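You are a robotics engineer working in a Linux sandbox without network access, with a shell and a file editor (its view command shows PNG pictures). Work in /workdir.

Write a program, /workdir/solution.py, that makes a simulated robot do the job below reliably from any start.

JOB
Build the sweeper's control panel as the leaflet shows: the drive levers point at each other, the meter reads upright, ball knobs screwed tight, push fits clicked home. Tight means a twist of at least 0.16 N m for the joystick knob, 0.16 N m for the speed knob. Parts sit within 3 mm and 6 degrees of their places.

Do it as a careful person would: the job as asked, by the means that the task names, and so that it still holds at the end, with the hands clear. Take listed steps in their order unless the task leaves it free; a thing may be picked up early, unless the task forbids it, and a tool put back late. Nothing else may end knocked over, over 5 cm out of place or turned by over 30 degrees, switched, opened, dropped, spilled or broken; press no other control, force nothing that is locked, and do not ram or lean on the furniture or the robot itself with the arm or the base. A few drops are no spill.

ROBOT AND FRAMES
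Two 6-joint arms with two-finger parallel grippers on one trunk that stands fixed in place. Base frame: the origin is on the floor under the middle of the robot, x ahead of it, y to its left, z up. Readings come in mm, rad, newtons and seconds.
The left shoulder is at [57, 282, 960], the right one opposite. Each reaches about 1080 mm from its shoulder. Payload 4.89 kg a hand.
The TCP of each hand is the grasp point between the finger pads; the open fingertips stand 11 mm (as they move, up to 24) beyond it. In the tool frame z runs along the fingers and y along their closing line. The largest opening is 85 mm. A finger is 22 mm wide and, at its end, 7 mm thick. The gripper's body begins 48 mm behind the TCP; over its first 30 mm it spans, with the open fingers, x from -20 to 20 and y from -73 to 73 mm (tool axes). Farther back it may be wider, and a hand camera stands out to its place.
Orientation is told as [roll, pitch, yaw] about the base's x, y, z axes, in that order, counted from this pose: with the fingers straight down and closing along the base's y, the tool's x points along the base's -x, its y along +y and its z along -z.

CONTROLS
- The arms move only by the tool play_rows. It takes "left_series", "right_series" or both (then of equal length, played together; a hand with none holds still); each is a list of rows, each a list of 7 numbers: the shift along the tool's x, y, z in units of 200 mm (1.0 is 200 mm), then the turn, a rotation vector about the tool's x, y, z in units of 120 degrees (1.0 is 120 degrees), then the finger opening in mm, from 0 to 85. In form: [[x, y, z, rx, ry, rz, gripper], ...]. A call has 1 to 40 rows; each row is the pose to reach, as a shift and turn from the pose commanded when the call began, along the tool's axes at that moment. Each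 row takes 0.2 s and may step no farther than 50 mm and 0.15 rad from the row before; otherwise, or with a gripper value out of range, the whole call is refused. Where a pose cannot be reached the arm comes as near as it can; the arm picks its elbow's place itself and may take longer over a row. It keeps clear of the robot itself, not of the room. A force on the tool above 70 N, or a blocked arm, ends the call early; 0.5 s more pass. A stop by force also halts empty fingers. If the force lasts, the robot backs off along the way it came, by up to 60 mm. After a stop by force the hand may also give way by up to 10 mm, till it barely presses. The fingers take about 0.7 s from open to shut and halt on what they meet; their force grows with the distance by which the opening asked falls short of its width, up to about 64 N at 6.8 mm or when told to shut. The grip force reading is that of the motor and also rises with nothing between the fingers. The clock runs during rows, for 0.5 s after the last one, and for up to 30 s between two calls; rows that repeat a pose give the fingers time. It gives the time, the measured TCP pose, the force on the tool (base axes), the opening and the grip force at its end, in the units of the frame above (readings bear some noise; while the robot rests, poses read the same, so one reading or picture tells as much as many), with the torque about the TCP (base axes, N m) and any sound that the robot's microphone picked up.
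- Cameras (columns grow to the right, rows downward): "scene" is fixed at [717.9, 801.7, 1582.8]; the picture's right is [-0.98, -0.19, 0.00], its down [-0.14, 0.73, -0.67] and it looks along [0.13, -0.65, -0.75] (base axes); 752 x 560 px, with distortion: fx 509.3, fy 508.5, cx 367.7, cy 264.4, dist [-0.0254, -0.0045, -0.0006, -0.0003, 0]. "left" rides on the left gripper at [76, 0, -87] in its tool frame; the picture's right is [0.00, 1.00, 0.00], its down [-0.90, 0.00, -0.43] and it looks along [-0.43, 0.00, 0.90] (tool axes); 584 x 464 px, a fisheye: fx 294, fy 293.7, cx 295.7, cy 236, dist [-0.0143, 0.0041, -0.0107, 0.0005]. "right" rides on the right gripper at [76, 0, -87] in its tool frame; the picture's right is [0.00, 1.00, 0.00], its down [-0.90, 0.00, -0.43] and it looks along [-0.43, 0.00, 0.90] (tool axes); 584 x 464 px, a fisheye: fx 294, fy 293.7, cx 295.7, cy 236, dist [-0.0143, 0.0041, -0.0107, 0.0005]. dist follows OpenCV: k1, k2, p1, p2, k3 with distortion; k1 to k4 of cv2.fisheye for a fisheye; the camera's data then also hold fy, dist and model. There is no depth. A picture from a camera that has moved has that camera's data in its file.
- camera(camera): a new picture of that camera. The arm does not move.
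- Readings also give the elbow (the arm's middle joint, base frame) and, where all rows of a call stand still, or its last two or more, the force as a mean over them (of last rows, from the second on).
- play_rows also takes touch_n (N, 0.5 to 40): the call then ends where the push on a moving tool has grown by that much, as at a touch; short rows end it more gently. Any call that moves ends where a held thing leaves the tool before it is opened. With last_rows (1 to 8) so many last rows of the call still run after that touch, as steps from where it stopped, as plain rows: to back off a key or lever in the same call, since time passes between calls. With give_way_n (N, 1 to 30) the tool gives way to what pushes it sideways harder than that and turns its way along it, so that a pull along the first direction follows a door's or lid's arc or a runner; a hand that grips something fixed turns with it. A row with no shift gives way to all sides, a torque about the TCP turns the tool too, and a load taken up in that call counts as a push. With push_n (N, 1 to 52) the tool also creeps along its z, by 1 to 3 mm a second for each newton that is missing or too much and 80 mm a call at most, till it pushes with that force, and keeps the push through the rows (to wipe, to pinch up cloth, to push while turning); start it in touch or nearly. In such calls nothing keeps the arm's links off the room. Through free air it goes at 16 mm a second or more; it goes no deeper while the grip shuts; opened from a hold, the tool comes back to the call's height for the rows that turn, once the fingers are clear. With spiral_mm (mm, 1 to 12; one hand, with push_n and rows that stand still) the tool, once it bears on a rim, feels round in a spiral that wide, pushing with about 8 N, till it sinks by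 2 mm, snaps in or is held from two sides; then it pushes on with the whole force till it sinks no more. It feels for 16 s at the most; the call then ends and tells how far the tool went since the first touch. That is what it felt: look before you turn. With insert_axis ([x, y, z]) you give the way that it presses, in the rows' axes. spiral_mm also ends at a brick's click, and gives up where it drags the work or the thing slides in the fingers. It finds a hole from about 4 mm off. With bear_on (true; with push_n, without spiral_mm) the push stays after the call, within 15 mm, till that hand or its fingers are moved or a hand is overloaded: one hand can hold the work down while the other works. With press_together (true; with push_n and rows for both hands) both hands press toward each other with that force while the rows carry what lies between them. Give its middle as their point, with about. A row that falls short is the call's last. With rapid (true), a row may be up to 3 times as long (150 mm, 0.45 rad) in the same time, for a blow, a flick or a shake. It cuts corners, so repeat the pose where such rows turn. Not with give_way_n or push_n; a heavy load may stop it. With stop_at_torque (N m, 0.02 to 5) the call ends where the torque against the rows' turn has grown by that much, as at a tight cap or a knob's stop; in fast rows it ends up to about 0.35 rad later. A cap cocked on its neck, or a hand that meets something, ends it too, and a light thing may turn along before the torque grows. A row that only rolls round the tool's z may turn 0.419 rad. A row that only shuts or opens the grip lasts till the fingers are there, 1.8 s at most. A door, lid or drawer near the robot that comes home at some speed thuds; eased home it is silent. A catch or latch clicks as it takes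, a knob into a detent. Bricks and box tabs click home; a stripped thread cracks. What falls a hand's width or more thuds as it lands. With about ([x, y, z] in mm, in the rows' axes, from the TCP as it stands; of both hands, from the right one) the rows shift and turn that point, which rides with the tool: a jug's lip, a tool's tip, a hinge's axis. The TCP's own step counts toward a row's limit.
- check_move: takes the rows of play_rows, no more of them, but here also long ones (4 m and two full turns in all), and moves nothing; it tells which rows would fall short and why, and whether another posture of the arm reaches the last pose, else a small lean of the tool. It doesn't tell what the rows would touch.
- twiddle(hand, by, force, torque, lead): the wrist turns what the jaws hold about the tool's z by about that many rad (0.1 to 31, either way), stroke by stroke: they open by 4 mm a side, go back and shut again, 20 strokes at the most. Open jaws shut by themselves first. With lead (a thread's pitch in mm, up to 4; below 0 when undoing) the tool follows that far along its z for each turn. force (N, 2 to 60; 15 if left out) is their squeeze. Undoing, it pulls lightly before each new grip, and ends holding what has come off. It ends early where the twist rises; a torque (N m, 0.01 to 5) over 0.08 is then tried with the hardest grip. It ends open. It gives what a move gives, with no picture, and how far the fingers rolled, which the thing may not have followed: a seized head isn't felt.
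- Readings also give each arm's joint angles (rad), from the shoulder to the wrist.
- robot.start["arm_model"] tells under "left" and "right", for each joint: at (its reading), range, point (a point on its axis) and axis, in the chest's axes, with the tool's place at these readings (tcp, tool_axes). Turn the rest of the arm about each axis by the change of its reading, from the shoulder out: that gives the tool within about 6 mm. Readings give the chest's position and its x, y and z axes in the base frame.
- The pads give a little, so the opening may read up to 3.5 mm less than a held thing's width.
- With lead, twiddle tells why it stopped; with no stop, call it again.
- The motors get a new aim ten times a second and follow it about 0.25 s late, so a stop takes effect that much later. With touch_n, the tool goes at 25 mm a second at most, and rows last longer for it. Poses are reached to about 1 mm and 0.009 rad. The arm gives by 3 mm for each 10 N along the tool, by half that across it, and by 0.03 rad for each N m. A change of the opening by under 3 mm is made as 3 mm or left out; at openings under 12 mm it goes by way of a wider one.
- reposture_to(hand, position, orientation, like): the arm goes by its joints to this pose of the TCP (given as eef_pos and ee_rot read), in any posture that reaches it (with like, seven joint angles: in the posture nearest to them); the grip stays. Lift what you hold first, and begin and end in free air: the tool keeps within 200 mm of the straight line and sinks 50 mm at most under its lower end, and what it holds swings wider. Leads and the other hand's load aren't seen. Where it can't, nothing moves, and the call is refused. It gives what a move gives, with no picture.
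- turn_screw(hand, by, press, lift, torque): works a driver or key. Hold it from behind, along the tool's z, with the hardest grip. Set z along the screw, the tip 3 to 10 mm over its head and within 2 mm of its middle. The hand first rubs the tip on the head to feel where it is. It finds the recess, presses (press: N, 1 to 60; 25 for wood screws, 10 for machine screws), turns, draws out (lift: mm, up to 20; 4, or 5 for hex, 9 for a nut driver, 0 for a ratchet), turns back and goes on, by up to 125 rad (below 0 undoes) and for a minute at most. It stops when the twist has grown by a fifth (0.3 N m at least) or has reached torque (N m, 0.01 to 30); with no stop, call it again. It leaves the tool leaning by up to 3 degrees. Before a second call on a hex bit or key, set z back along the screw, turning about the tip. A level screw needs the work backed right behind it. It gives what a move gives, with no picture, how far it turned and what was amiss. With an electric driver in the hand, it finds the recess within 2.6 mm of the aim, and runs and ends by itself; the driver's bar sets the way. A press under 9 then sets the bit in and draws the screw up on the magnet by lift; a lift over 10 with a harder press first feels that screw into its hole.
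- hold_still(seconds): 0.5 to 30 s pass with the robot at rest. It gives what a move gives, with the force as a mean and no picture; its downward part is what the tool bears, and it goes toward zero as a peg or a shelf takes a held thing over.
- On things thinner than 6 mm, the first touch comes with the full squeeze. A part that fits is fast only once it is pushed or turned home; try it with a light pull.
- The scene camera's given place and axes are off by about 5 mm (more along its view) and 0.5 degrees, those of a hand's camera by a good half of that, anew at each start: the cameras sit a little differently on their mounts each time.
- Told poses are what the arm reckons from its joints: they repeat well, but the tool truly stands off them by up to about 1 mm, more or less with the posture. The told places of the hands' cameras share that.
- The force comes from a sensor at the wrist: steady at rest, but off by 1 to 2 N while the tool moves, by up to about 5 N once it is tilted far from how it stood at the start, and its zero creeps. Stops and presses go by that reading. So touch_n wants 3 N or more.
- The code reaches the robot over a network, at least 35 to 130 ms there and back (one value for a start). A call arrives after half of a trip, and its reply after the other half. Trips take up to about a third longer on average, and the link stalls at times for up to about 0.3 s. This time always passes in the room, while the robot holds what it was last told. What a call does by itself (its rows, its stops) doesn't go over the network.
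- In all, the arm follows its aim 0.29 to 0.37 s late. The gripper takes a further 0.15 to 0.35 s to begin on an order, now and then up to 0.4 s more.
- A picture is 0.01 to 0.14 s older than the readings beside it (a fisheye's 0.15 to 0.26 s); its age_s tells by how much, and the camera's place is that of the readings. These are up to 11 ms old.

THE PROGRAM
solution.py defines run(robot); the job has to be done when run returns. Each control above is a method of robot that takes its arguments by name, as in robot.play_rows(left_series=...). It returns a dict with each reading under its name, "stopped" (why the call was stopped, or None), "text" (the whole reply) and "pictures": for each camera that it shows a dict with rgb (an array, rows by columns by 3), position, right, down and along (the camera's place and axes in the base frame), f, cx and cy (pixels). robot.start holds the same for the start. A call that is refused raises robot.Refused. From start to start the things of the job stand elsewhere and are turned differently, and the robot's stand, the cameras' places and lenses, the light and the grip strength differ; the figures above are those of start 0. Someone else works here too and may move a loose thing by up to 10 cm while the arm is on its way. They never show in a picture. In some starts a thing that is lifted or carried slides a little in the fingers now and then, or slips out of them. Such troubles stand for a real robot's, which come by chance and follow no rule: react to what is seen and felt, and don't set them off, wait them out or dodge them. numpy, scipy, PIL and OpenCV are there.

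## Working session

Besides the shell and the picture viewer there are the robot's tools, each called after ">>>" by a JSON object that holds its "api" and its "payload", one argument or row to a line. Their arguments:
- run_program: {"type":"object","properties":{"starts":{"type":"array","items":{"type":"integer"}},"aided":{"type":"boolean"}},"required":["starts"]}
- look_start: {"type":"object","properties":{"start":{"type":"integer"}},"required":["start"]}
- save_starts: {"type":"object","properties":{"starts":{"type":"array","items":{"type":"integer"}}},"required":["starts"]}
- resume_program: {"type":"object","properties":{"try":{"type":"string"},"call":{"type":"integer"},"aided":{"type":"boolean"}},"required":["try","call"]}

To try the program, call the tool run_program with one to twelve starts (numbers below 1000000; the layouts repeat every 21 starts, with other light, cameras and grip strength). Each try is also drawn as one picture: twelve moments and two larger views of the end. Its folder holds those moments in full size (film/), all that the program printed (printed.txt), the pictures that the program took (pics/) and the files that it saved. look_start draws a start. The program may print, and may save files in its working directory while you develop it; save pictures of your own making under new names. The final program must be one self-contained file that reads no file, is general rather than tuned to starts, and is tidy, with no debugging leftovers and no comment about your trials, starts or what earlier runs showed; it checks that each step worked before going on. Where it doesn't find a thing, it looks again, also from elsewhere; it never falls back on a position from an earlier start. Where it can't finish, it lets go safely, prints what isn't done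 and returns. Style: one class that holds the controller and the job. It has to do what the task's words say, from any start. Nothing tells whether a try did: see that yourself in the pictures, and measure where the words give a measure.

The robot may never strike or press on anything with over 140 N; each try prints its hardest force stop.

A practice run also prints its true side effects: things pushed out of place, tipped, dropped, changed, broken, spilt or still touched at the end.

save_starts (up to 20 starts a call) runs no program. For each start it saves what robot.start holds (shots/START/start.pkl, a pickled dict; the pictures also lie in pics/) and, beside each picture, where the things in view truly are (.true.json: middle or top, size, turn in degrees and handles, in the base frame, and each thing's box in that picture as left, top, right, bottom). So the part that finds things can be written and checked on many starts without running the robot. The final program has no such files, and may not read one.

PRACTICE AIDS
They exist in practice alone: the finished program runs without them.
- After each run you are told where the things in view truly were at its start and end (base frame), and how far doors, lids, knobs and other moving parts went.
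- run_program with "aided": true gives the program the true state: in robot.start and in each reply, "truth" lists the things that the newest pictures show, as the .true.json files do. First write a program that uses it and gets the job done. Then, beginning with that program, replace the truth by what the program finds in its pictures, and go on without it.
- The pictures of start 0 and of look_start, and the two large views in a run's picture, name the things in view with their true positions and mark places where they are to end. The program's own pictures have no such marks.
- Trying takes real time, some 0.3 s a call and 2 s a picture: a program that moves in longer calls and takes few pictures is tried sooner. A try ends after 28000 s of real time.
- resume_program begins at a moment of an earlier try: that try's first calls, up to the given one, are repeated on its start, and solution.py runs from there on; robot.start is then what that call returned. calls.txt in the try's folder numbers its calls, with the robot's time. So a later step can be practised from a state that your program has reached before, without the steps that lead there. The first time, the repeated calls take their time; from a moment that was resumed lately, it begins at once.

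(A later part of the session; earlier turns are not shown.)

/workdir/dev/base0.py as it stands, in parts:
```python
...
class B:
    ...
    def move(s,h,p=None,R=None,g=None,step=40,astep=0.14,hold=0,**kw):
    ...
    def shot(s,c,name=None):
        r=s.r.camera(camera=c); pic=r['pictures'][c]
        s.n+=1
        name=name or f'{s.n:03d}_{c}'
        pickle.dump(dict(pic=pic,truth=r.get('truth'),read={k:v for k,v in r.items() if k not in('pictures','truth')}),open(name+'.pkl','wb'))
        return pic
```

View /tmp/m.png

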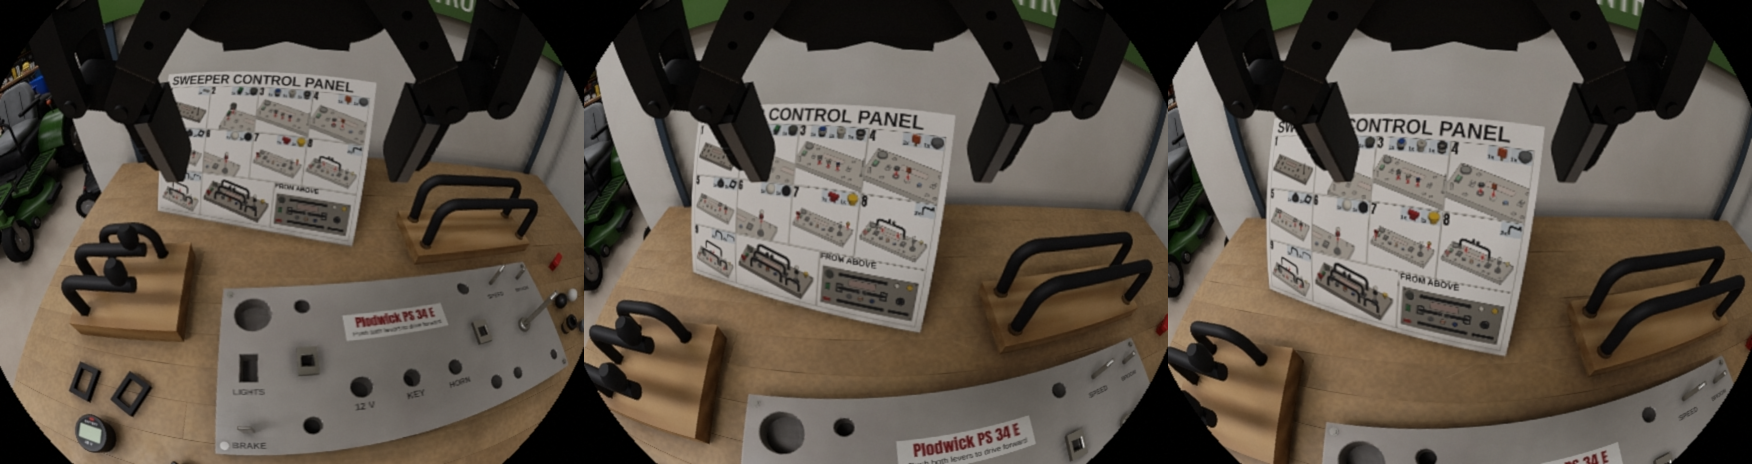

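View /workdir/runs/003_start0/film.png

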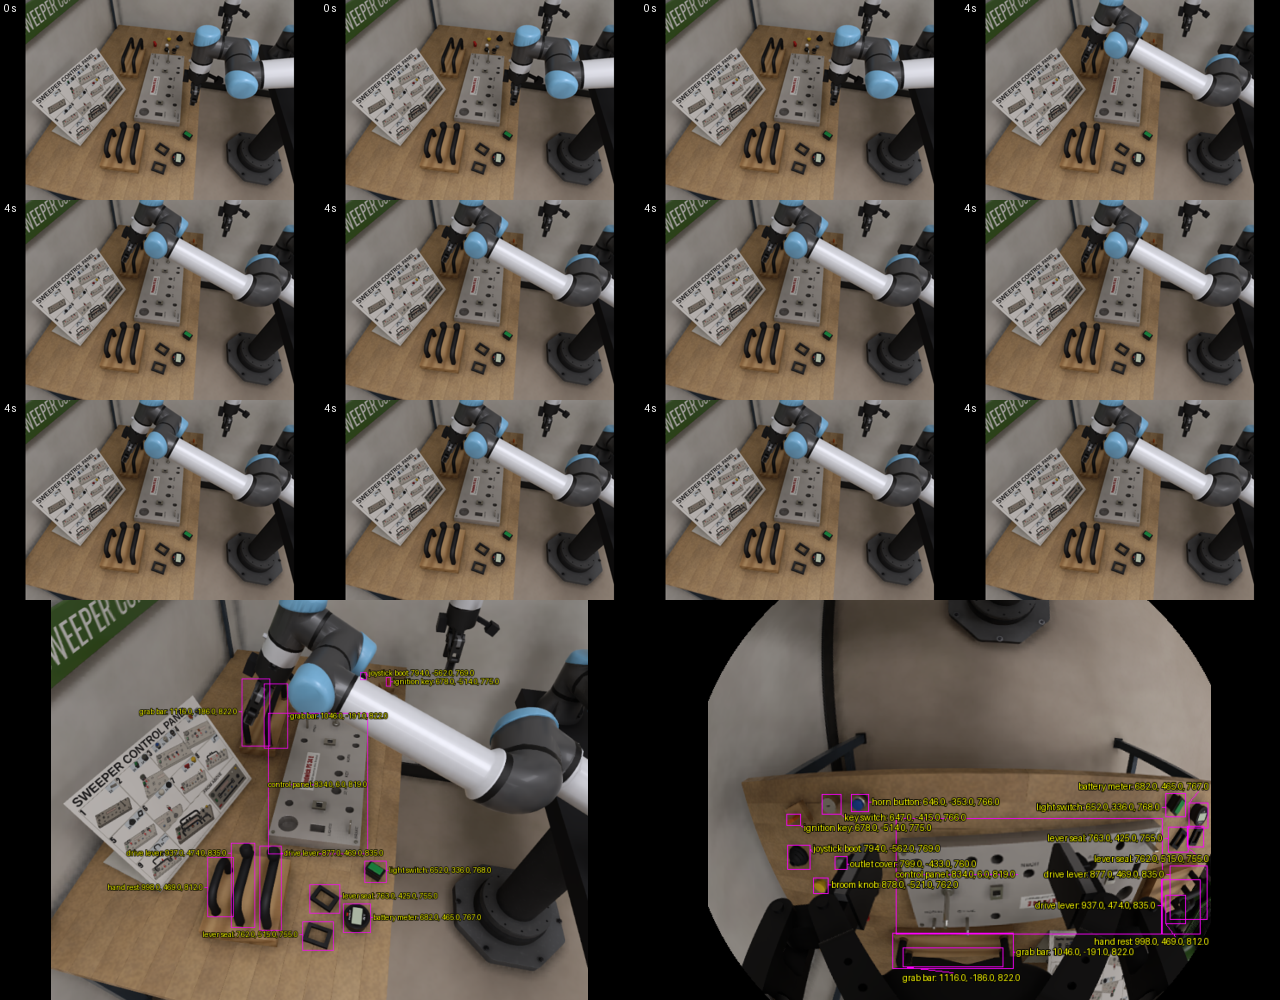

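```bash
cd /workdir; cat > dev/kin0.py <<'EOF'
import numpy as np, pickle
from scipy.spatial.transform import Rotation as Rot
from scipy.optimize import least_squares
R0 = np.diag([-1.0, 1.0, -1.0])
def rpy(r=0,p=0,y=0):
    return Rot.from_euler('xyz',[r,p,y],degrees=True).as_matrix()@R0
class Arm:
    def __init__(s,start,h):
        m=start['arm_model'][h]
        s.idx=[0,1,3,4,5,6]
        s.at=np.array(m['at'])[s.idx]; s.rng=np.array(m['range'])[s.idx]
        s.pt=np.array(m['point'])[s.idx]; s.ax=np.array(m['axis'])[s.idx]
        s.ax/=np.linalg.norm(s.ax,axis=1)[:,None]
        s.tcp=np.array(m['tcp']); s.R=np.array(m['tool_axes']).T
        s.cp=np.array(start['chest position']); s.cR=np.array(start['chest axes']).T
    def fk(s,q):
        R=np.eye(3); t=np.zeros(3)
        for i in range(6):
            Ri=Rot.from_rotvec(s.ax[i]*(q[i]-s.at[i])).as_matrix()
            ti=s.pt[i]-Ri@s.pt[i]
            t=R@ti+t; R=R@Ri
        return s.cp+s.cR@(R@s.tcp+t), s.cR@R@s.R
    def ik(s,p,R,q0=None):
        q0=s.at if q0 is None else q0
        def f(q):
            a,b=s.fk(q)
            return np.r_[a-p,300*Rot.from_matrix(b@R.T).as_rotvec()]
        r=least_squares(f,np.clip(q0,s.rng[:,0]+1e-3,s.rng[:,1]-1e-3),bounds=(s.rng[:,0],s.rng[:,1]))
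        return r.x,np.linalg.norm(r.fun)
EOF
cat > dev/geo0.py <<'EOF'
import numpy as np, cv2, pickle, json
def KD(pic):
    return np.array([[pic['f'],0,pic['cx']],[0,pic['fy'],pic['cy']],[0,0,1.]]), np.array(pic['dist'],float)
def camR(pic): return np.array([pic['right'],pic['down'],pic['along']],float).T
def rays(pic,uv):
    K,D=KD(pic); uv=np.array(uv,float).reshape(-1,1,2)
    if pic['model']=='fisheye': n=cv2.fisheye.undistortPoints(uv,K,D)
    else: n=cv2.undistortPoints(uv,K,D)
    n=np.c_[n.reshape(-1,2),np.ones(len(n))]
    d=n@camR(pic).T
    return d/np.linalg.norm(d,axis=1)[:,None]
def proj(pic,P):
    P=np.array(P,float); sh=P.shape[:-1]
    c=(P.reshape(-1,3)-np.array(pic['position']))@camR(pic)
    D=pic['dist']
    if pic['model']=='fisheye':
        r=np.hypot(c[:,0],c[:,1])+1e-9; th=np.arctan2(r,c[:,2]); t2=th*th
        td=th*(1+t2*(D[0]+t2*(D[1]+t2*(D[2]+t2*D[3]))))
        x=c[:,0]/r*td; y=c[:,1]/r*td
    else:
        a=c[:,0]/c[:,2]; b=c[:,1]/c[:,2]; r2=a*a+b*b
        k=1+r2*(D[0]+r2*(D[1]+r2*D[4]))
        x=a*k+2*D[2]*a*b+D[3]*(r2+2*a*a); y=b*k+D[2]*(r2+2*b*b)+2*D[3]*a*b
    return np.stack([x*pic['f']+pic['cx'],y*pic['fy']+pic['cy']],-1).reshape(*sh,2)
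def tri(obs):
    A=np.zeros((3,3)); b=np.zeros(3)
    for pic,uv in obs:
        d=rays(pic,uv)[0]; M=np.eye(3)-np.outer(d,d); A+=M; b+=M@np.array(pic['position'])
    return np.linalg.solve(A,b)
def onz(pic,uv,z):
    d=rays(pic,uv); o=np.array(pic['position'])
    return o+d*((z-o[2])/d[:,2])[:,None]
def plane(pic,o,ex,ey,w,h,res):
    u,v=np.meshgrid((np.arange(int(w/res))+.5)*res,(np.arange(int(h/res))+.5)*res)
    P=np.array(o,float)+u[...,None]*np.array(ex)+v[...,None]*np.array(ey)
    m=proj(pic,P).astype(np.float32)
    return cv2.remap(pic['rgb'],m[...,0],m[...,1],cv2.INTER_CUBIC)
def load(f): return pickle.load(open(f,'rb'))['pic']
def loadpng(f):
    d=json.load(open(f[:-4]+'.json')); d['rgb']=cv2.imread(f)[...,::-1].copy(); return d
def save(f,im): cv2.imwrite(f,np.ascontiguousarray(im[...,::-1]) if im.ndim==3 else im)
EOF
cd dev; python3 -c "
from geo0 import *; from kin0 import *
r='../runs/003_start0/'
L=load(r+'002_left.pkl'); S=load(r+'004_scene.pkl')
f=lambda u,v:(583-(u-584),463-v)
for a,b in [(f(954,114),(199,134)),(f(921,331),(279,253)),(f(692,272),(153,407))]:
    print(tri([(L,a),(S,b)]))
st=pickle.load(open('../shots/0/start.pkl','rb'))
A=Arm(st,'left'); print(A.fk(np.array([0.129, 0.482, 1.197, 2.023, 1.618, 0.122])))
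for pitch in (0,-15,-30,-45,-60,-75,-90):
  for z in (780,880,980):
    out=[]
    for y in (0,200,420):
      for x in range(800,1300,10):
        q,e=A.ik(np.array([x,y,z]),rpy(0,pitch,0))
        if e>1: break
      out.append(x-10)
    print(pitch,z,out)
for s in range(21):
    st=pickle.load(open(f'../shots/{s}/start.pkl','rb')); print(s,st['chest position'],st['chest axes'][0],st['left_eef_pos'],st['right_eef_pos'],st['pictures']['scene']['position'],st['pictures']['left']['f'],st['pictures']['right']['f'])
"
```

```text
[1197.73946521   45.15060224 1020.45935546]
[1063.50909995   75.98501654  746.30468636]
[1155.37627005  484.76670348  763.53786373]
(array([ 800.48254503,  200.48826909, 1100.40428274]), array([[-9.40340364e-01, -1.75959486e-03,  3.40231529e-01],
       [-6.51795407e-04,  9.99994235e-01,  3.37002389e-03],
       [-3.40235354e-01,  2.94692016e-03, -9.40335897e-01]]))
0 780 [880, 950, 980]
0 880 [860, 940, 970]
0 980 [830, 910, 940]
-15 780 [940, 1020, 1040]
-15 880 [930, 1010, 1030]
-15 980 [910, 980, 1010]
-30 780 [990, 1060, 1090]
-30 880 [990, 1060, 1090]
-30 980 [970, 1040, 1070]
-45 780 [1020, 1090, 1120]
-45 880 [1020, 1100, 1130]
-45 980 [1010, 1090, 1120]
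-60 780 [1020, 1100, 1130]
-60 880 [1040, 1110, 1140]
-60 980 [1040, 1110, 1140]
-75 780 [1000, 1090, 1120]
-75 880 [1030, 1110, 1140]
-75 980 [1030, 1110, 1140]
-90 780 [950, 1050, 1080]
-90 880 [990, 1080, 1110]
-90 980 [1010, 1090, 1120]
0 [0.2, 0.1, 960.0] [1.0, 0.0, 0.0] [663.4, 274.4, 1004.6] [537.0, -161.8, 1079.3] [ 717.9  801.7 1582.8] 294.0 294.0
1 [0.2, -0.0, 959.9] [1.0, -0.0002, 0.0] [645.6, 289.1, 1098.8] [584.7, -291.3, 1033.8] [ 706.4  757.  1607.3] 294.0 294.0
2 [0.0, 0.1, 959.9] [1.0, -0.0002, 0.0] [591.3, 283.9, 1060.8] [639.8, -304.1, 1104.5] [ 683.2 -673.5 1739. ] 294.0 294.0
3 [0.1, -0.2, 959.9] [1.0, -0.0002, 0.0] [538.2, 289.1, 1104.2] [674.6, -208.1, 1031.8] [ 587.1  856.3 1534.1] 294.0 294.0
4 [0.2, 0.1, 959.7] [1.0, -0.0002, 0.0] [642.8, 261.4, 1045.2] [578.9, -170.2, 1066.8] [ 667.7  840.7 1490.1] 294.0 294.0
5 [-0.2, -0.0, 960.1] [1.0, -0.0002, 0.0] [515.6, 219.9, 1092.9] [658.0, -229.9, 1038.7] [ 724.5  734.1 1669.7] 294.0 294.0
6 [0.0, 0.1, 960.0] [1.0, -0.0002, 0.0] [552.0, 272.8, 1067.0] [663.0, -280.8, 1068.0] [ 670.6  888.6 1460.7] 294.0 294.0
7 [-0.0, 0.1, 960.0] [1.0, -0.0002, 0.0] [668.4, 246.8, 1040.3] [630.5, -208.5, 1004.6] [ 236.4  847.9 1877.5] 294.0 294.0
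8 [0.0, -0.1, 960.1] [1.0, -0.0002, 0.0] [575.9, 281.7, 1099.2] [510.1, -232.6, 1082.1] [ 529.  -589.4 1782.7] 294.0 294.0
9 [0.0, -0.1, 959.8] [1.0, -0.0002, 0.0] [548.9, 280.6, 1080.1] [548.4, -277.6, 1040.4] [ 628.2 1171.8 1682.3] 294.0 294.0
10 [0.1, -0.2, 960.0] [1.0, -0.0002, 0.0] [596.6, 297.2, 1111.8] [603.3, -247.1, 1007.4] [ 576.4 -638.9 1734.3] 294.0 294.0
11 [-0.0, 0.1, 960.2] [1.0, -0.0002, 0.0] [526.9, 193.3, 1050.4] [511.1, -230.3, 1107.2] [ 255.1  748.4 1982.8] 294.0 294.0
12 [-0.0, 0.1, 960.0] [1.0, -0.0002, 0.0] [520.5, 206.5, 1105.4] [683.8, -305.6, 1061.3] [ 648.   615.4 1761.8] 294.0 294.0
13 [-0.1, 0.1, 960.0] [1.0, -0.0002, 0.0] [629.6, 293.1, 1016.9] [524.9, -195.4, 1043.7] [ 584.3  289.8 1920.4] 294.0 294.0
14 [0.0, -0.1, 959.9] [1.0, -0.0002, 0.0] [673.6, 335.7, 1090.5] [520.0, -208.8, 1098.1] [ 130.7 1090.4 2195.3] 294.0 294.0
15 [-0.1, -0.1, 959.7] [1.0, -0.0002, 0.0] [584.3, 249.3, 1045.9] [680.2, -254.2, 1021.6] [ 410.7 1173.7 1598.2] 294.0 294.0
16 [0.1, 0.0, 960.1] [1.0, -0.0002, 0.0] [669.2, 243.6, 1002.7] [656.3, -213.6, 1020.9] [-104.3 1002.8 2094.2] 294.0 294.0
17 [-0.1, -0.0, 959.8] [1.0, -0.0002, 0.0] [681.4, 355.7, 1072.7] [403.8, -609.4, 1045.6] [ 292.5 -578.5 1810.7] 294.0 294.0
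18 [-0.1, 0.1, 960.0] [1.0, -0.0002, 0.0] [652.1, 326.3, 1066.5] [645.9, -183.5, 1042.7] [ 296.   753.2 1976.9] 294.0 294.0
19 [-0.1, 0.1, 960.0] [1.0, -0.0002, 0.0] [569.6, 213.3, 1056.5] [601.5, -277.5, 1071.0] [ 645.2  790.3 1629.1] 294.0 294.0
20 [0.2, 0.1, 960.0] [1.0, -0.0002, 0.0] [521.6, 205.5, 1067.1] [644.3, -254.1, 1091.2] [ 479.4 1078.3 1708.2] 294.0 294.0
```

```bash
cd /workdir; cat dev/base0.py > solution.py; cat >> solution.py <<'EOF'
def run(robot):
    b=B(robot)
    b.move('left',[850,250,1100],rpy(0,-45,-10))
    b.move('left',[1030,180,1000],rpy(0,-55,-12)); b.shot('left')
    b.move('left',[1070,200,1030],rpy(0,-65,-12)); b.shot('left')
    b.move('left',[1100,300,1030],rpy(0,-65,-12)); b.shot('left')
    b.move('left',[1115,400,1020],rpy(0,-65,-8)); b.shot('left')
    b.move('left',[1095,300,950],rpy(0,-55,-12)); b.shot('left')
    b.move('left',[1060,170,930],rpy(0,-50,-12)); b.shot('left')
    b.move('left',[1050,150,890],rpy(0,-40,-12)); b.shot('left')
    b.move('left',[1070,260,890],rpy(0,-40,-12)); b.shot('left')
    b.move('left',[1060,260,1000],rpy(0,-50,-12))
    b.move('left',[1110,420,980],rpy(0,-50,-8)); b.shot('left')
    b.move('left',[850,250,1100],rpy(0,-20,0))
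EOF
```

```text
(no output)
```

>>> {"api": "run_program", "payload": {
  "starts": [0]
}}

```text
start 0: the program ran to its end; ended at 23 s after 21 calls; force stops 0; side effects: none; picture: runs/004_start0/film.png
truly, at the start (base frame, mm): control panel middle [834.0, 6.0, 819.0], turned -87.0 degrees; drive lever middle [877.0, 469.0, 835.0], turned -85.0 degrees; lever seal middle [762.0, 515.0, 755.0], turned -98.0 degrees; drive lever middle [937.0, 474.0, 835.0], turned -85.0 degrees; lever seal middle [763.0, 425.0, 755.0], turned -114.0 degrees; joystick boot middle [794.0, -562.0, 769.0], turned -81.0 degrees; grab bar middle [1116.0, -186.0, 822.0], turned -86.0 degrees; grab bar middle [1046.0, -191.0, 822.0], turned -86.0 degrees; hand rest middle [998.0, 469.0, 812.0], turned -85.0 degrees; battery meter middle [682.0, 465.0, 767.0], turned -88.0 degrees; light switch middle [652.0, 336.0, 768.0], turned -116.0 degrees; horn button middle [646.0, -353.0, 766.0], turned -73.0 degrees; key switch middle [647.0, -415.0, 766.0], turned -86.0 degrees; ignition key middle [678.0, -514.0, 775.0], turned -70.0 degrees; power outlet middle [815.0, -365.0, 765.0], turned -91.0 degrees; outlet cover middle [799.0, -433.0, 760.0], turned -66.0 degrees
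truly, at the end (base frame, mm): control panel middle [834.0, 6.0, 819.0], turned -87.0 degrees; drive lever middle [877.0, 469.0, 835.0], turned -85.0 degrees; lever seal middle [762.0, 515.0, 755.0], turned -98.0 degrees; drive lever middle [937.0, 474.0, 835.0], turned -85.0 degrees; lever seal middle [763.0, 425.0, 755.0], turned -114.0 degrees; joystick boot middle [794.0, -562.0, 769.0], turned -81.0 degrees; grab bar middle [1116.0, -186.0, 822.0], turned -86.0 degrees; grab bar middle [1046.0, -191.0, 822.0], turned -86.0 degrees; hand rest middle [998.0, 469.0, 812.0], turned -85.0 degrees; battery meter middle [682.0, 465.0, 767.0], turned -88.0 degrees; light switch middle [652.0, 336.0, 768.0], turned -116.0 degrees; horn button middle [646.0, -353.0, 766.0], turned -73.0 degrees; key switch middle [647.0, -415.0, 766.0], turned -86.0 degrees; ignition key middle [678.0, -514.0, 775.0], turned -70.0 degrees; power outlet middle [815.0, -365.0, 765.0], turned -91.0 degrees; outlet cover middle [799.0, -433.0, 760.0], turned -66.0 degrees
left to [ 850.  250. 1100.] err [-0.5 -0.2  0.8] [ 0.17  0.28 -0.08] F [-0.7, -5.7, -1.9]
left to [1030.  180. 1000.] err [-0.4  0.7  0.4] [0.02 0.11 0.14] F [0.9, -6.2, -1.9]
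left to [1070.  200. 1030.] err [ 0.1 -0.1 -0.3] [-0.02 -0.09  0.08] F [0.9, -7.0, -2.0]
left to [1100.  300. 1030.] err [-0.2  0.  -0.6] [-0.07 -0.08 -0.02] F [1.2, -7.1, -1.3]
left to [1115.  400. 1020.] err [-0.4 -0.4 -0.2] [0.05 0.02 0.03] F [1.2, -7.0, -1.6]
left to [1095.  300.  950.] err [ 0.3  0.1 -0.7] [ 0.29 -0.07 -0.01] F [1.1, -6.4, -1.2]
left to [1060.  170.  930.] err [0.2 1.2 0. ] [ 0.19  0.17 -0.03] F [0.5, -5.0, -1.5]
left to [1050.  150.  890.] err [ 0.1  0.5 -0.5] [-0.22 -0.18 -0.18] F [0.0, -4.0, -0.6]
left to [1070.  260.  890.] err [ 0.4 -0.2  0. ] [-0.22 -0.18 -0.18] F [0.5, -4.4, -1.4]
left to [1060.  260. 1000.] err [-0.1  0.3 -0.2] [ 0.2   0.23 -0.03] F [0.3, -5.9, -1.8]
left to [1110.  420.  980.] err [-0.3 -0.1 -0.2] [-0.01 -0.08 -0.08] F [0.9, -5.5, -1.9]
left to [ 850.  250. 1100.] err [ 0.5  0.3 -0.3] [ 0.27 -0.28  0.21] F [-0.2, -1.9, -0.8]
```

```bash
cd /workdir/dev; python3 -c "
from geo0 import *
import glob
r='../runs/004_start0/'
P=[load(f) for f in sorted(glob.glob(r+'*.pkl'))]
BR=np.array([1063.5,76,750]);BL=np.array([1155.4,484.8,750]);TR=np.array([1197.7,45.15,1020.5])
ex=(BR-BL)/np.linalg.norm(BR-BL); up=TR-BR; up-=ex*(up@ex); up/=np.linalg.norm(up)
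o=BL+up*320-ex*15
ims=[plane(p,o,ex,-up,460,340,0.75) for p in P]
save('/tmp/m.png',np.vstack([np.hstack(ims[i*3:i*3+3]) for i in range(3)]))
for i,p in enumerate(P): save(f'/tmp/leaf{i}.png',plane(p,o,ex,-up,460,340,0.25))
"
```

```text
(no output)
```

View /tmp/m.png

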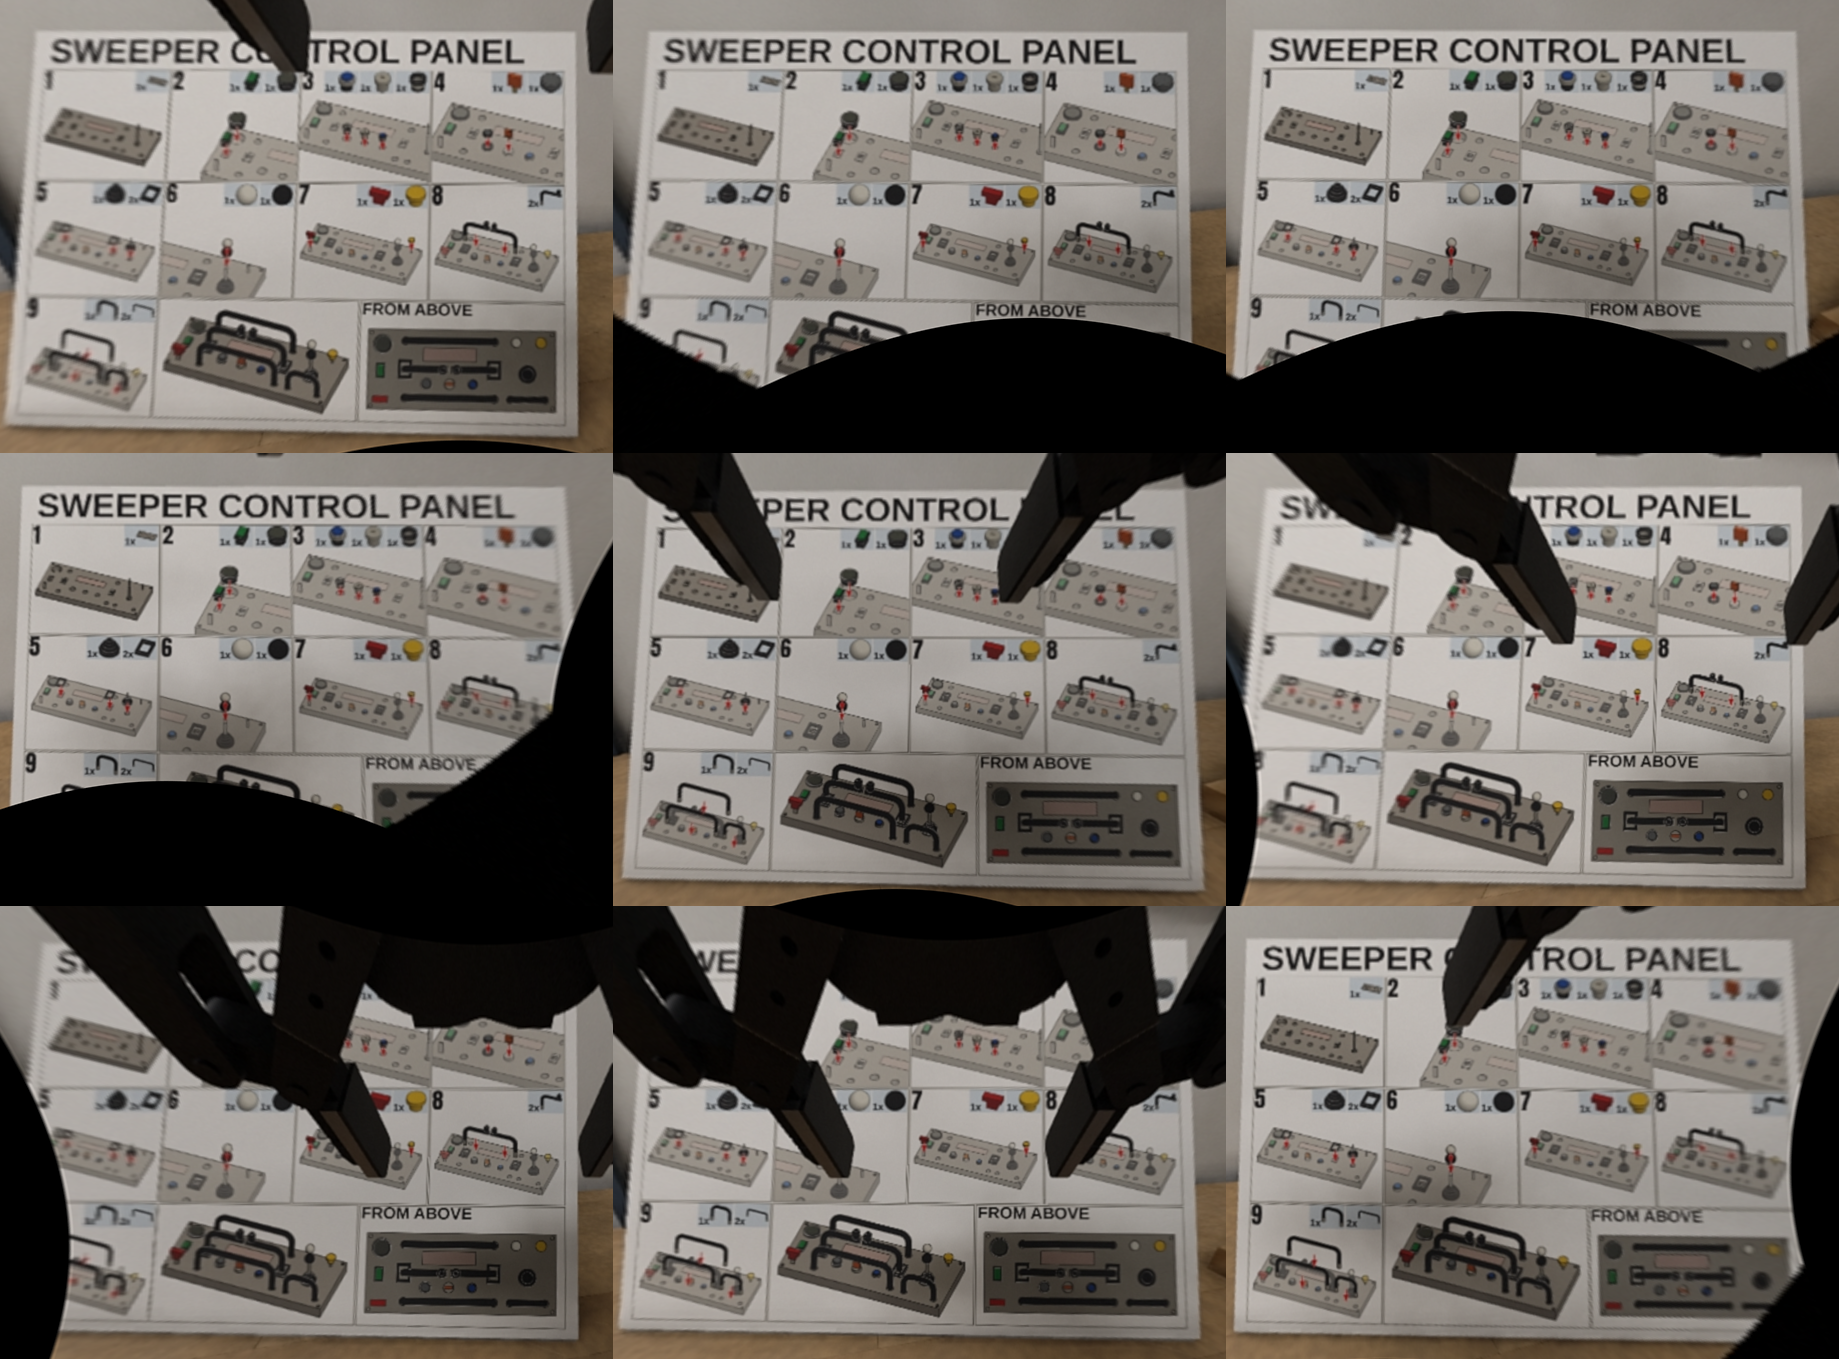

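```bash
cd /workdir/dev; python3 -c "
import cv2,numpy as np
a=cv2.imread('/tmp/leaf2.png')[180:900,80:1750]; b=cv2.imread('/tmp/leaf7.png')[880:1290,80:1750]
cv2.imwrite('/tmp/m.png',cv2.convertScaleAbs(np.vstack([a,b]),alpha=1.4))
b=cv2.imread('/tmp/leaf6.png')[880:1290,450:1750]
cv2.imwrite('/tmp/m2.png',cv2.convertScaleAbs(cv2.resize(b,None,fx=1.5,fy=1.5),alpha=2))
"
```

```text
(no output)
```

View /tmp/m.png

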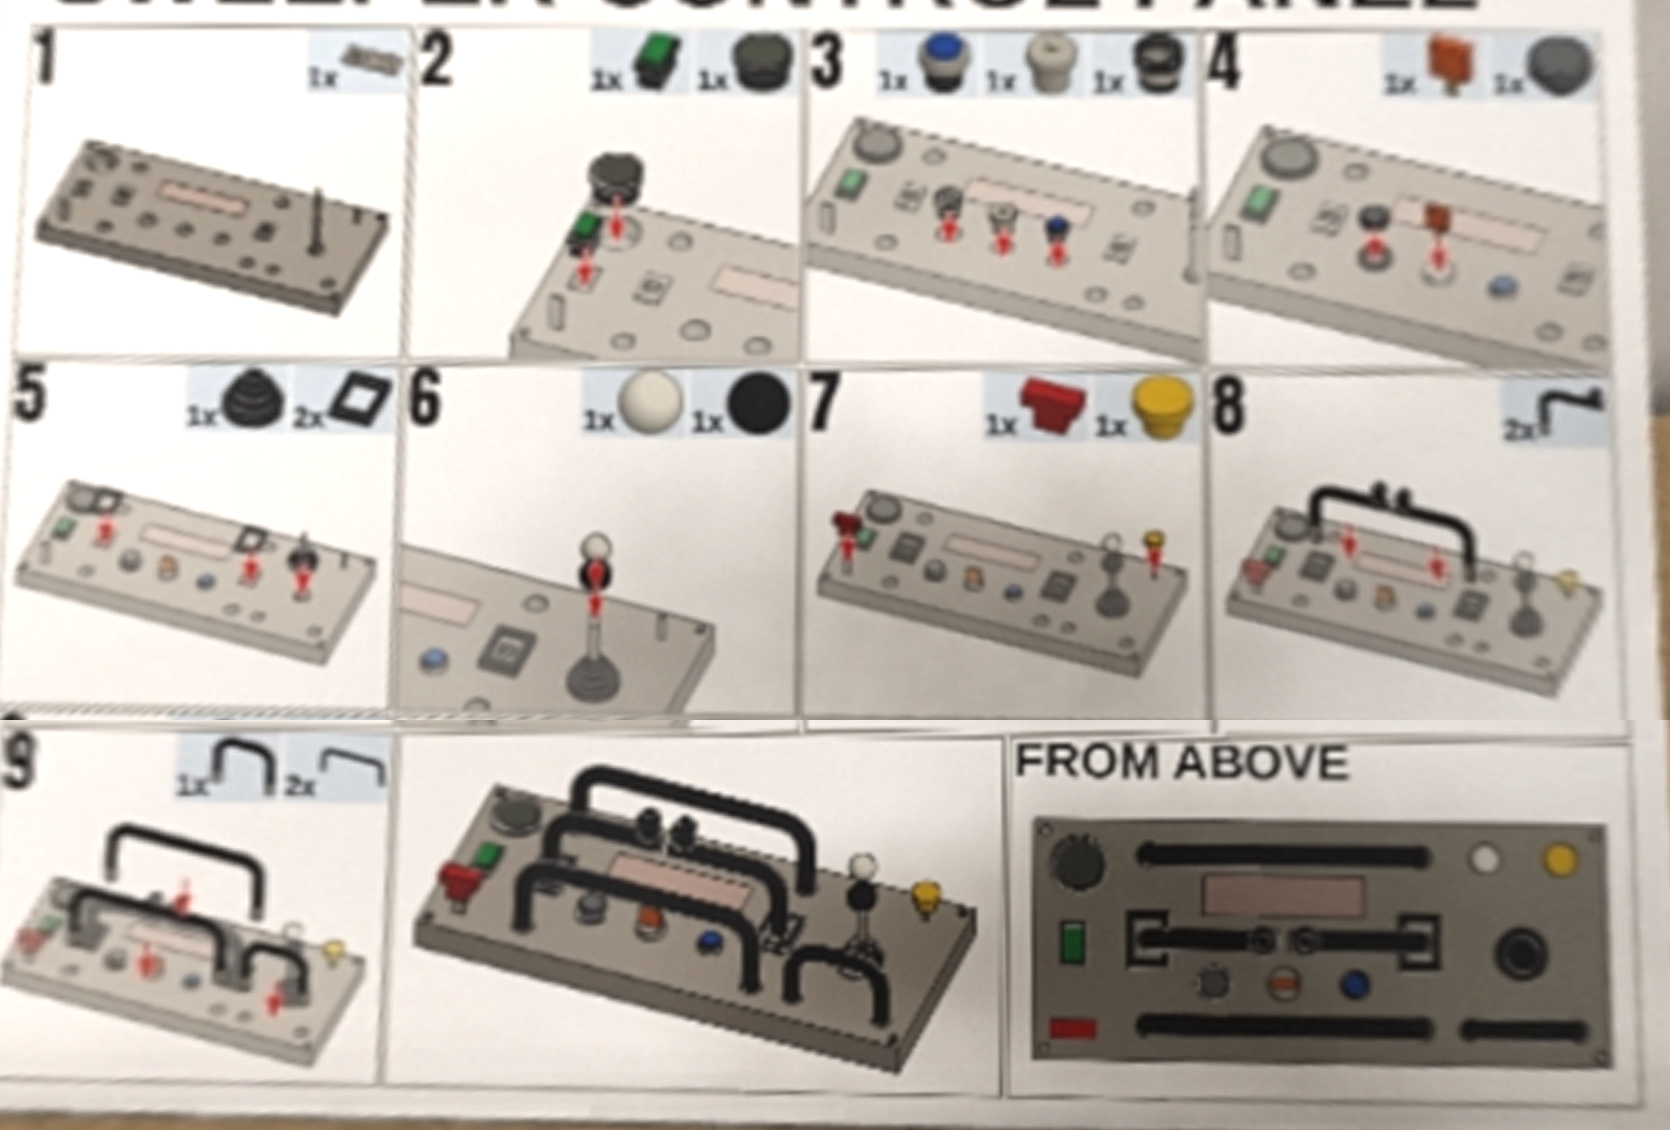

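View /tmp/m2.png

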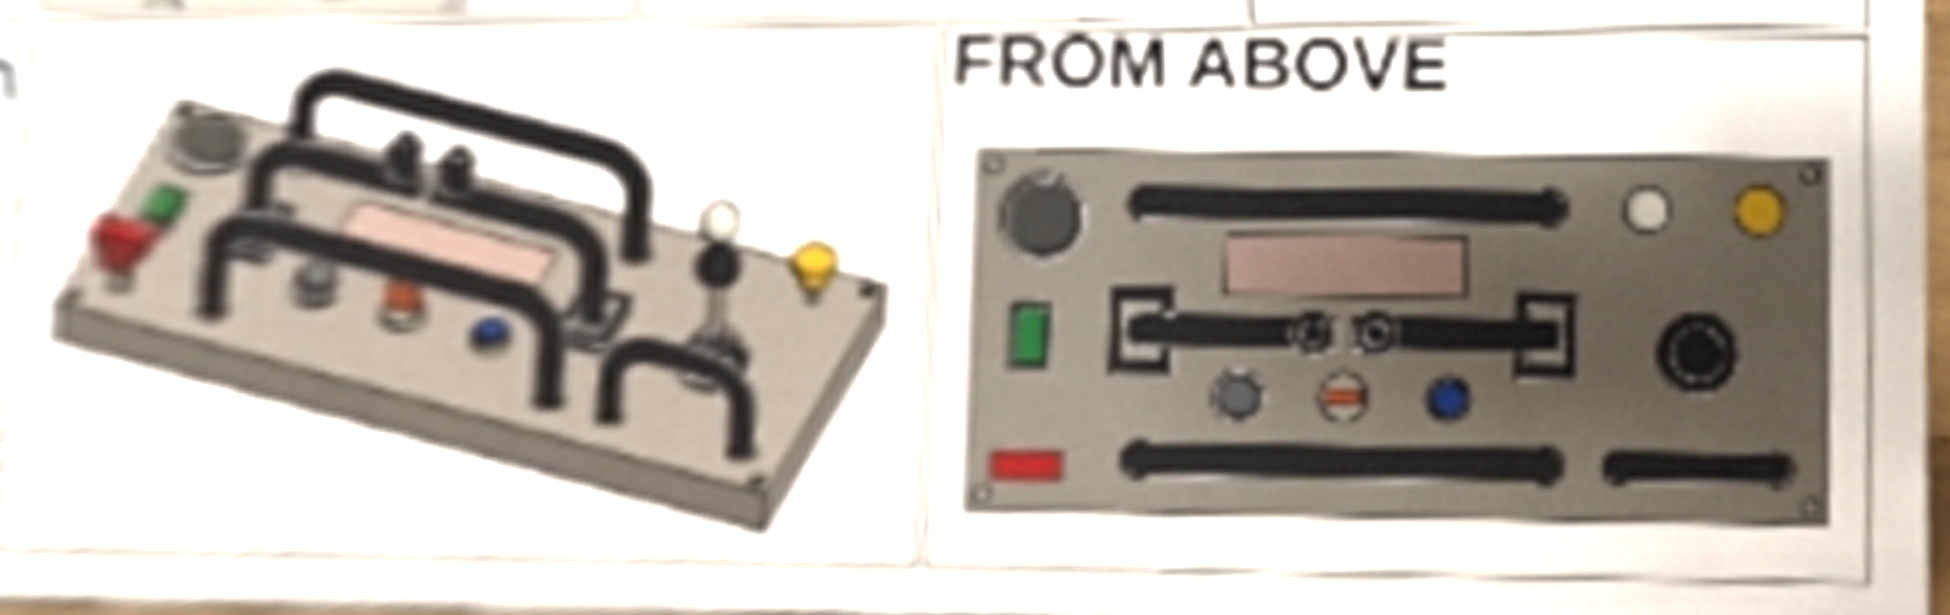

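```bash
cd /workdir
cat dev/base0.py > solution.py; cat >> solution.py <<'EOF'
def run(robot):
    b=B(robot)
    b.move('right',[600,-450,1050],rpy(0,0,0))
    for y in (250,120,0):
        b.move('left',[850,y,920],rpy(0,0,0)); b.shot('left')
        b.move('left',[930,y,900],rpy(0,-20,0)); b.shot('left')
    b.move('left',[850,200,1050],rpy(0,0,0)); b.shot('left')
    b.move('left',[760,430,980],rpy(0,0,0)); b.shot('left')
    b.move('left',[740,465,840],rpy(0,0,0)); b.shot('left')
    b.move('left',[700,340,840],rpy(0,0,0)); b.shot('left')
    b.move('left',[520,340,900],rpy(0,-30,0))
    b.move('left',[600,340,830],rpy(0,-60,0)); b.shot('left')
    b.move('left',[610,465,830],rpy(0,-60,0)); b.shot('left')
    b.move('left',[720,465,880],rpy(0,-50,0)); b.shot('left')
    b.move('left',[800,465,900],rpy(0,-50,0)); b.shot('left')
    b.move('left',[800,465,1000],rpy(0,-20,0))
    b.move('left',[930,465,1000],rpy(0,-10,0)); b.shot('left')
    b.move('left',[700,450,1080],rpy(0,0,0))
    b.move('right',[850,-430,1000],rpy(0,0,0)); b.shot('right')
    b.move('right',[850,-200,950],rpy(0,0,0)); b.shot('right')
    b.move('right',[930,-200,930],rpy(0,-20,0)); b.shot('right')
    b.move('right',[850,-100,920],rpy(0,0,0)); b.shot('right')
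    b.move('right',[700,-200,930],rpy(0,-50,0)); b.shot('right')
    b.move('right',[700,-380,930],rpy(0,0,0))
    b.move('right',[700,-380,840],rpy(0,0,0)); b.shot('right')
    b.move('right',[730,-520,850],rpy(0,0,0)); b.shot('right')
    b.move('right',[860,-520,850],rpy(0,0,0)); b.shot('right')
    b.move('right',[860,-400,850],rpy(0,0,0)); b.shot('right')
    b.move('right',[960,-430,850],rpy(0,-5,0)); b.shot('right')
    b.move('right',[900,-430,860],rpy(0,-45,0)); b.shot('right')
    b.move('right',[800,-430,880],rpy(0,-45,0)); b.shot('right')
    b.move('right',[520,-380,900],rpy(0,-45,0))
    b.move('right',[600,-380,830],rpy(0,-60,0)); b.shot('right')
    b.move('right',[620,-514,830],rpy(0,-60,0)); b.shot('right')
    b.move('right',[700,-400,1000],rpy(0,-30,0))
    b.move('right',[1000,-250,980],rpy(0,-35,0)); b.shot('right')
    b.move('right',[700,-400,1050],rpy(0,0,0))
EOF
```

```text
(no output)
```

>>> {"api": "run_program", "payload": {
  "starts": [0],
  "aided": true
}}

```text
start 0: the program ran to its end; ended at 73 s after 68 calls; force stops 0; side effects: none; picture: runs/005_start0/film.png
truly, at the start (base frame, mm): control panel middle [834.0, 6.0, 819.0], turned -87.0 degrees; drive lever middle [877.0, 469.0, 835.0], turned -85.0 degrees; lever seal middle [762.0, 515.0, 755.0], turned -98.0 degrees; drive lever middle [937.0, 474.0, 835.0], turned -85.0 degrees; lever seal middle [763.0, 425.0, 755.0], turned -114.0 degrees; joystick boot middle [794.0, -562.0, 769.0], turned -81.0 degrees; grab bar middle [1116.0, -186.0, 822.0], turned -86.0 degrees; grab bar middle [1046.0, -191.0, 822.0], turned -86.0 degrees; hand rest middle [998.0, 469.0, 812.0], turned -85.0 degrees; battery meter middle [682.0, 465.0, 767.0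], turned -88.0 degrees; light switch middle [652.0, 336.0, 768.0], turned -116.0 degrees; horn button middle [646.0, -353.0, 766.0], turned -73.0 degrees; key switch middle [647.0, -415.0, 766.0], turned -86.0 degrees; ignition key middle [678.0, -514.0, 775.0], turned -70.0 degrees; power outlet middle [815.0, -365.0, 765.0], turned -91.0 degrees; outlet cover middle [799.0, -433.0, 760.0], turned -66.0 degrees
truly, at the end (base frame, mm): control panel middle [834.0, 6.0, 819.0], turned -87.0 degrees; drive lever middle [877.0, 469.0, 835.0], turned -85.0 degrees; lever seal middle [762.0, 515.0, 755.0], turned -98.0 degrees; drive lever middle [937.0, 474.0, 835.0], turned -85.0 degrees; lever seal middle [763.0, 425.0, 755.0], turned -114.0 degrees; joystick boot middle [794.0, -562.0, 769.0], turned -81.0 degrees; grab bar middle [1116.0, -186.0, 822.0], turned -86.0 degrees; grab bar middle [1046.0, -191.0, 822.0], turned -86.0 degrees; hand rest middle [998.0, 469.0, 812.0], turned -85.0 degrees; battery meter middle [647.0, 424.0, 767.0], turned -88.0 degrees; light switch middle [652.0, 336.0, 768.0], turned -116.0 degrees; horn button middle [646.0, -353.0, 766.0], turned -73.0 degrees; key switch middle [647.0, -415.0, 766.0], turned -86.0 degrees; ignition key middle [678.0, -514.0, 775.0], turned -70.0 degrees; power outlet middle [815.0, -365.0, 765.0], turned -91.0 degrees; outlet cover middle [799.0, -433.0, 760.0], turned -66.0 degrees
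.17 -0.11 -0.17] F [-1.1, -0.2, 0.5]
left to [700. 340. 840.] err [0.4 0.7 0.1] [ 0.17 -0.11 -0.17] F [-0.3, 0.7, 0.2]
left to [520. 340. 900.] err [1.1 0.8 0.1] [-0.2   0.32 -0.23] F [-0.3, -3.5, -0.8]
left to [600. 340. 830.] err [0.1 0.2 0.6] [0.06 0.3  0.21] F [2.0, -6.4, -2.3]
left to [610. 465. 830.] err [-0.6  0.   0.3] [-0.    0.3   0.11] F [1.2, -6.7, -2.3]
left to [720. 465. 880.] err [ 0.  -0.6  0.7] [-0.15 -0.02 -0.18] F [0.5, -5.8, -2.6]
left to [800. 465. 900.] err [-0.4  0.2  0.3] [-0.07 -0.02 -0.09] F [0.6, -5.3, -2.3]
left to [ 800.  465. 1000.] err [0.  0.2 0.1] [-0.27  0.18 -0.21] F [-0.1, -2.5, -1.4]
left to [ 930.  465. 1000.] err [-0.1  0.2  0.5] [-0.11  0.2  -0.08] F [-0.2, -0.8, -0.3]
left to [ 700.  450. 1080.] err [ 0.6 -0.4  0.8] [ 0.11 -0.   -0.11] F [-0.2, 0.8, 0.6]
right to [ 850. -430. 1000.] err [-0.2  0.4 -0.3] [-0.11  0.11 -0.11] F [0.4, -0.6, -0.5]
right to [ 850. -200.  950.] err [-0.1  0.2 -0.1] [-0.23  0.   -0.23] F [-0.7, 0.0, -0.5]
right to [ 930. -200.  930.] err [-0.6 -0.1  0.5] [-0.11  0.29 -0.15] F [-0.1, -0.5, 0.1]
right to [ 850. -100.  920.] err [-0.3  0.3  0.4] [-0.11  0.11 -0.17] F [-0.6, -0.2, 0.7]
right to [ 700. -200.  930.] err [-0.5  0.2  0.6] [-0.   -0.08 -0.23] F [-1.2, 0.3, -0.5]
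right to [ 700. -380.  930.] err [-0.2  0.4  0. ] [0.   0.11 0.  ] F [-0.5, 0.2, 0.2]
right to [ 700. -380.  840.] err [ 0.2  0.5 -0.2] [-0.11  0.11  0.  ] F [-0.5, -0.4, 0.0]
right to [ 730. -520.  850.] err [-0.3 -0.3 -0.1] [0.   0.11 0.  ] F [-0.3, 0.5, 0.2]
right to [ 860. -520.  850.] err [-0.4  0.8  0.2] [-0.11  0.17  0.  ] F [-0.4, -0.5, 0.0]
right to [ 860. -400.  850.] err [-0.5  0.4 -0.1] [-0.23  0.11  0.  ] F [-0.3, -0.8, 0.8]
right to [ 960. -430.  850.] err [-1.   0.2  0.6] [-0.    0.3   0.11] F [-0.6, -0.6, 0.7]
right to [ 900. -430.  860.] err [-1.   0.3  0.2] [0.16 0.08 0.05] F [-0.2, 0.3, -0.3]
right to [ 800. -430.  880.] err [-0.6 -0.1 -0.3] [ 0.12 -0.21  0.01] F [-0.7, 0.6, -0.2]
right to [ 520. -380.  900.] err [-0.1  0.3 -0.4] [ 0.16 -0.09  0.05] F [0.0, 0.3, 0.1]
right to [ 600. -380.  830.] err [-0.5  0.7 -0.2] [ 0.06  0.18 -0.13] F [-0.9, 0.8, 0.0]
right to [ 620. -514.  830.] err [ 0.3  1.1 -0.4] [ 0.14  0.01 -0.04] F [-0.5, 0.0, -0.5]
right to [ 700. -400. 1000.] err [-0.5 -0.3  0. ] [ 0.2  -0.02  0.  ] F [-0.5, 0.5, -0.2]
right to [1000. -250.  980.] err [-1.2  0.1  0. ] [-0.09  0.16 -0.29] F [-0.6, 0.5, 0.3]
right to [ 700. -400. 1050.] err [-0.4  0.1 -0.3] [ 0.17 -0.17 -0.11] F [0.2, 0.0, -0.1]
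```

```bash
cd /workdir/dev; cat > mont.py <<'EOF'
import sys,glob,os
from geo0 import *
def mont(files,cols=3,gain=1.3,out='/tmp/m.png',rot=True,scale=1):
    ims=[]
    for f in files:
        p=load(f) if f.endswith('pkl') else loadpng(f)
        im=p['rgb']
        im=(255*np.clip(im/255.*gain,0,1)**0.75).astype(np.uint8)
        if rot and p['model']=='fisheye': im=im[::-1,::-1].copy()
        im=cv2.resize(im,(int(584*scale),int(464*scale)),interpolation=cv2.INTER_CUBIC)
        cv2.putText(im,os.path.basename(f)[:9],(5,20),0,0.6,(255,255,0),2)
        ims.append(im)
    while len(ims)%cols: ims.append(ims[0]*0)
    save(out,np.vstack([np.hstack(ims[i:i+cols]) for i in range(0,len(ims),cols)]))
if __name__=='__main__':
    mont(sys.argv[2:],out=sys.argv[1])
EOF
R=../runs/005_start0; python3 mont.py /tmp/m.png $R/00[1-9]_*.pkl;  python3 mont.py /tmp/m2.png $R/01[0-8]_*.pkl; python3 mont.py /tmp/m3.png $R/019_*.pkl $R/02*_*.pkl $R/03*.pkl
```

```text
(no output)
```

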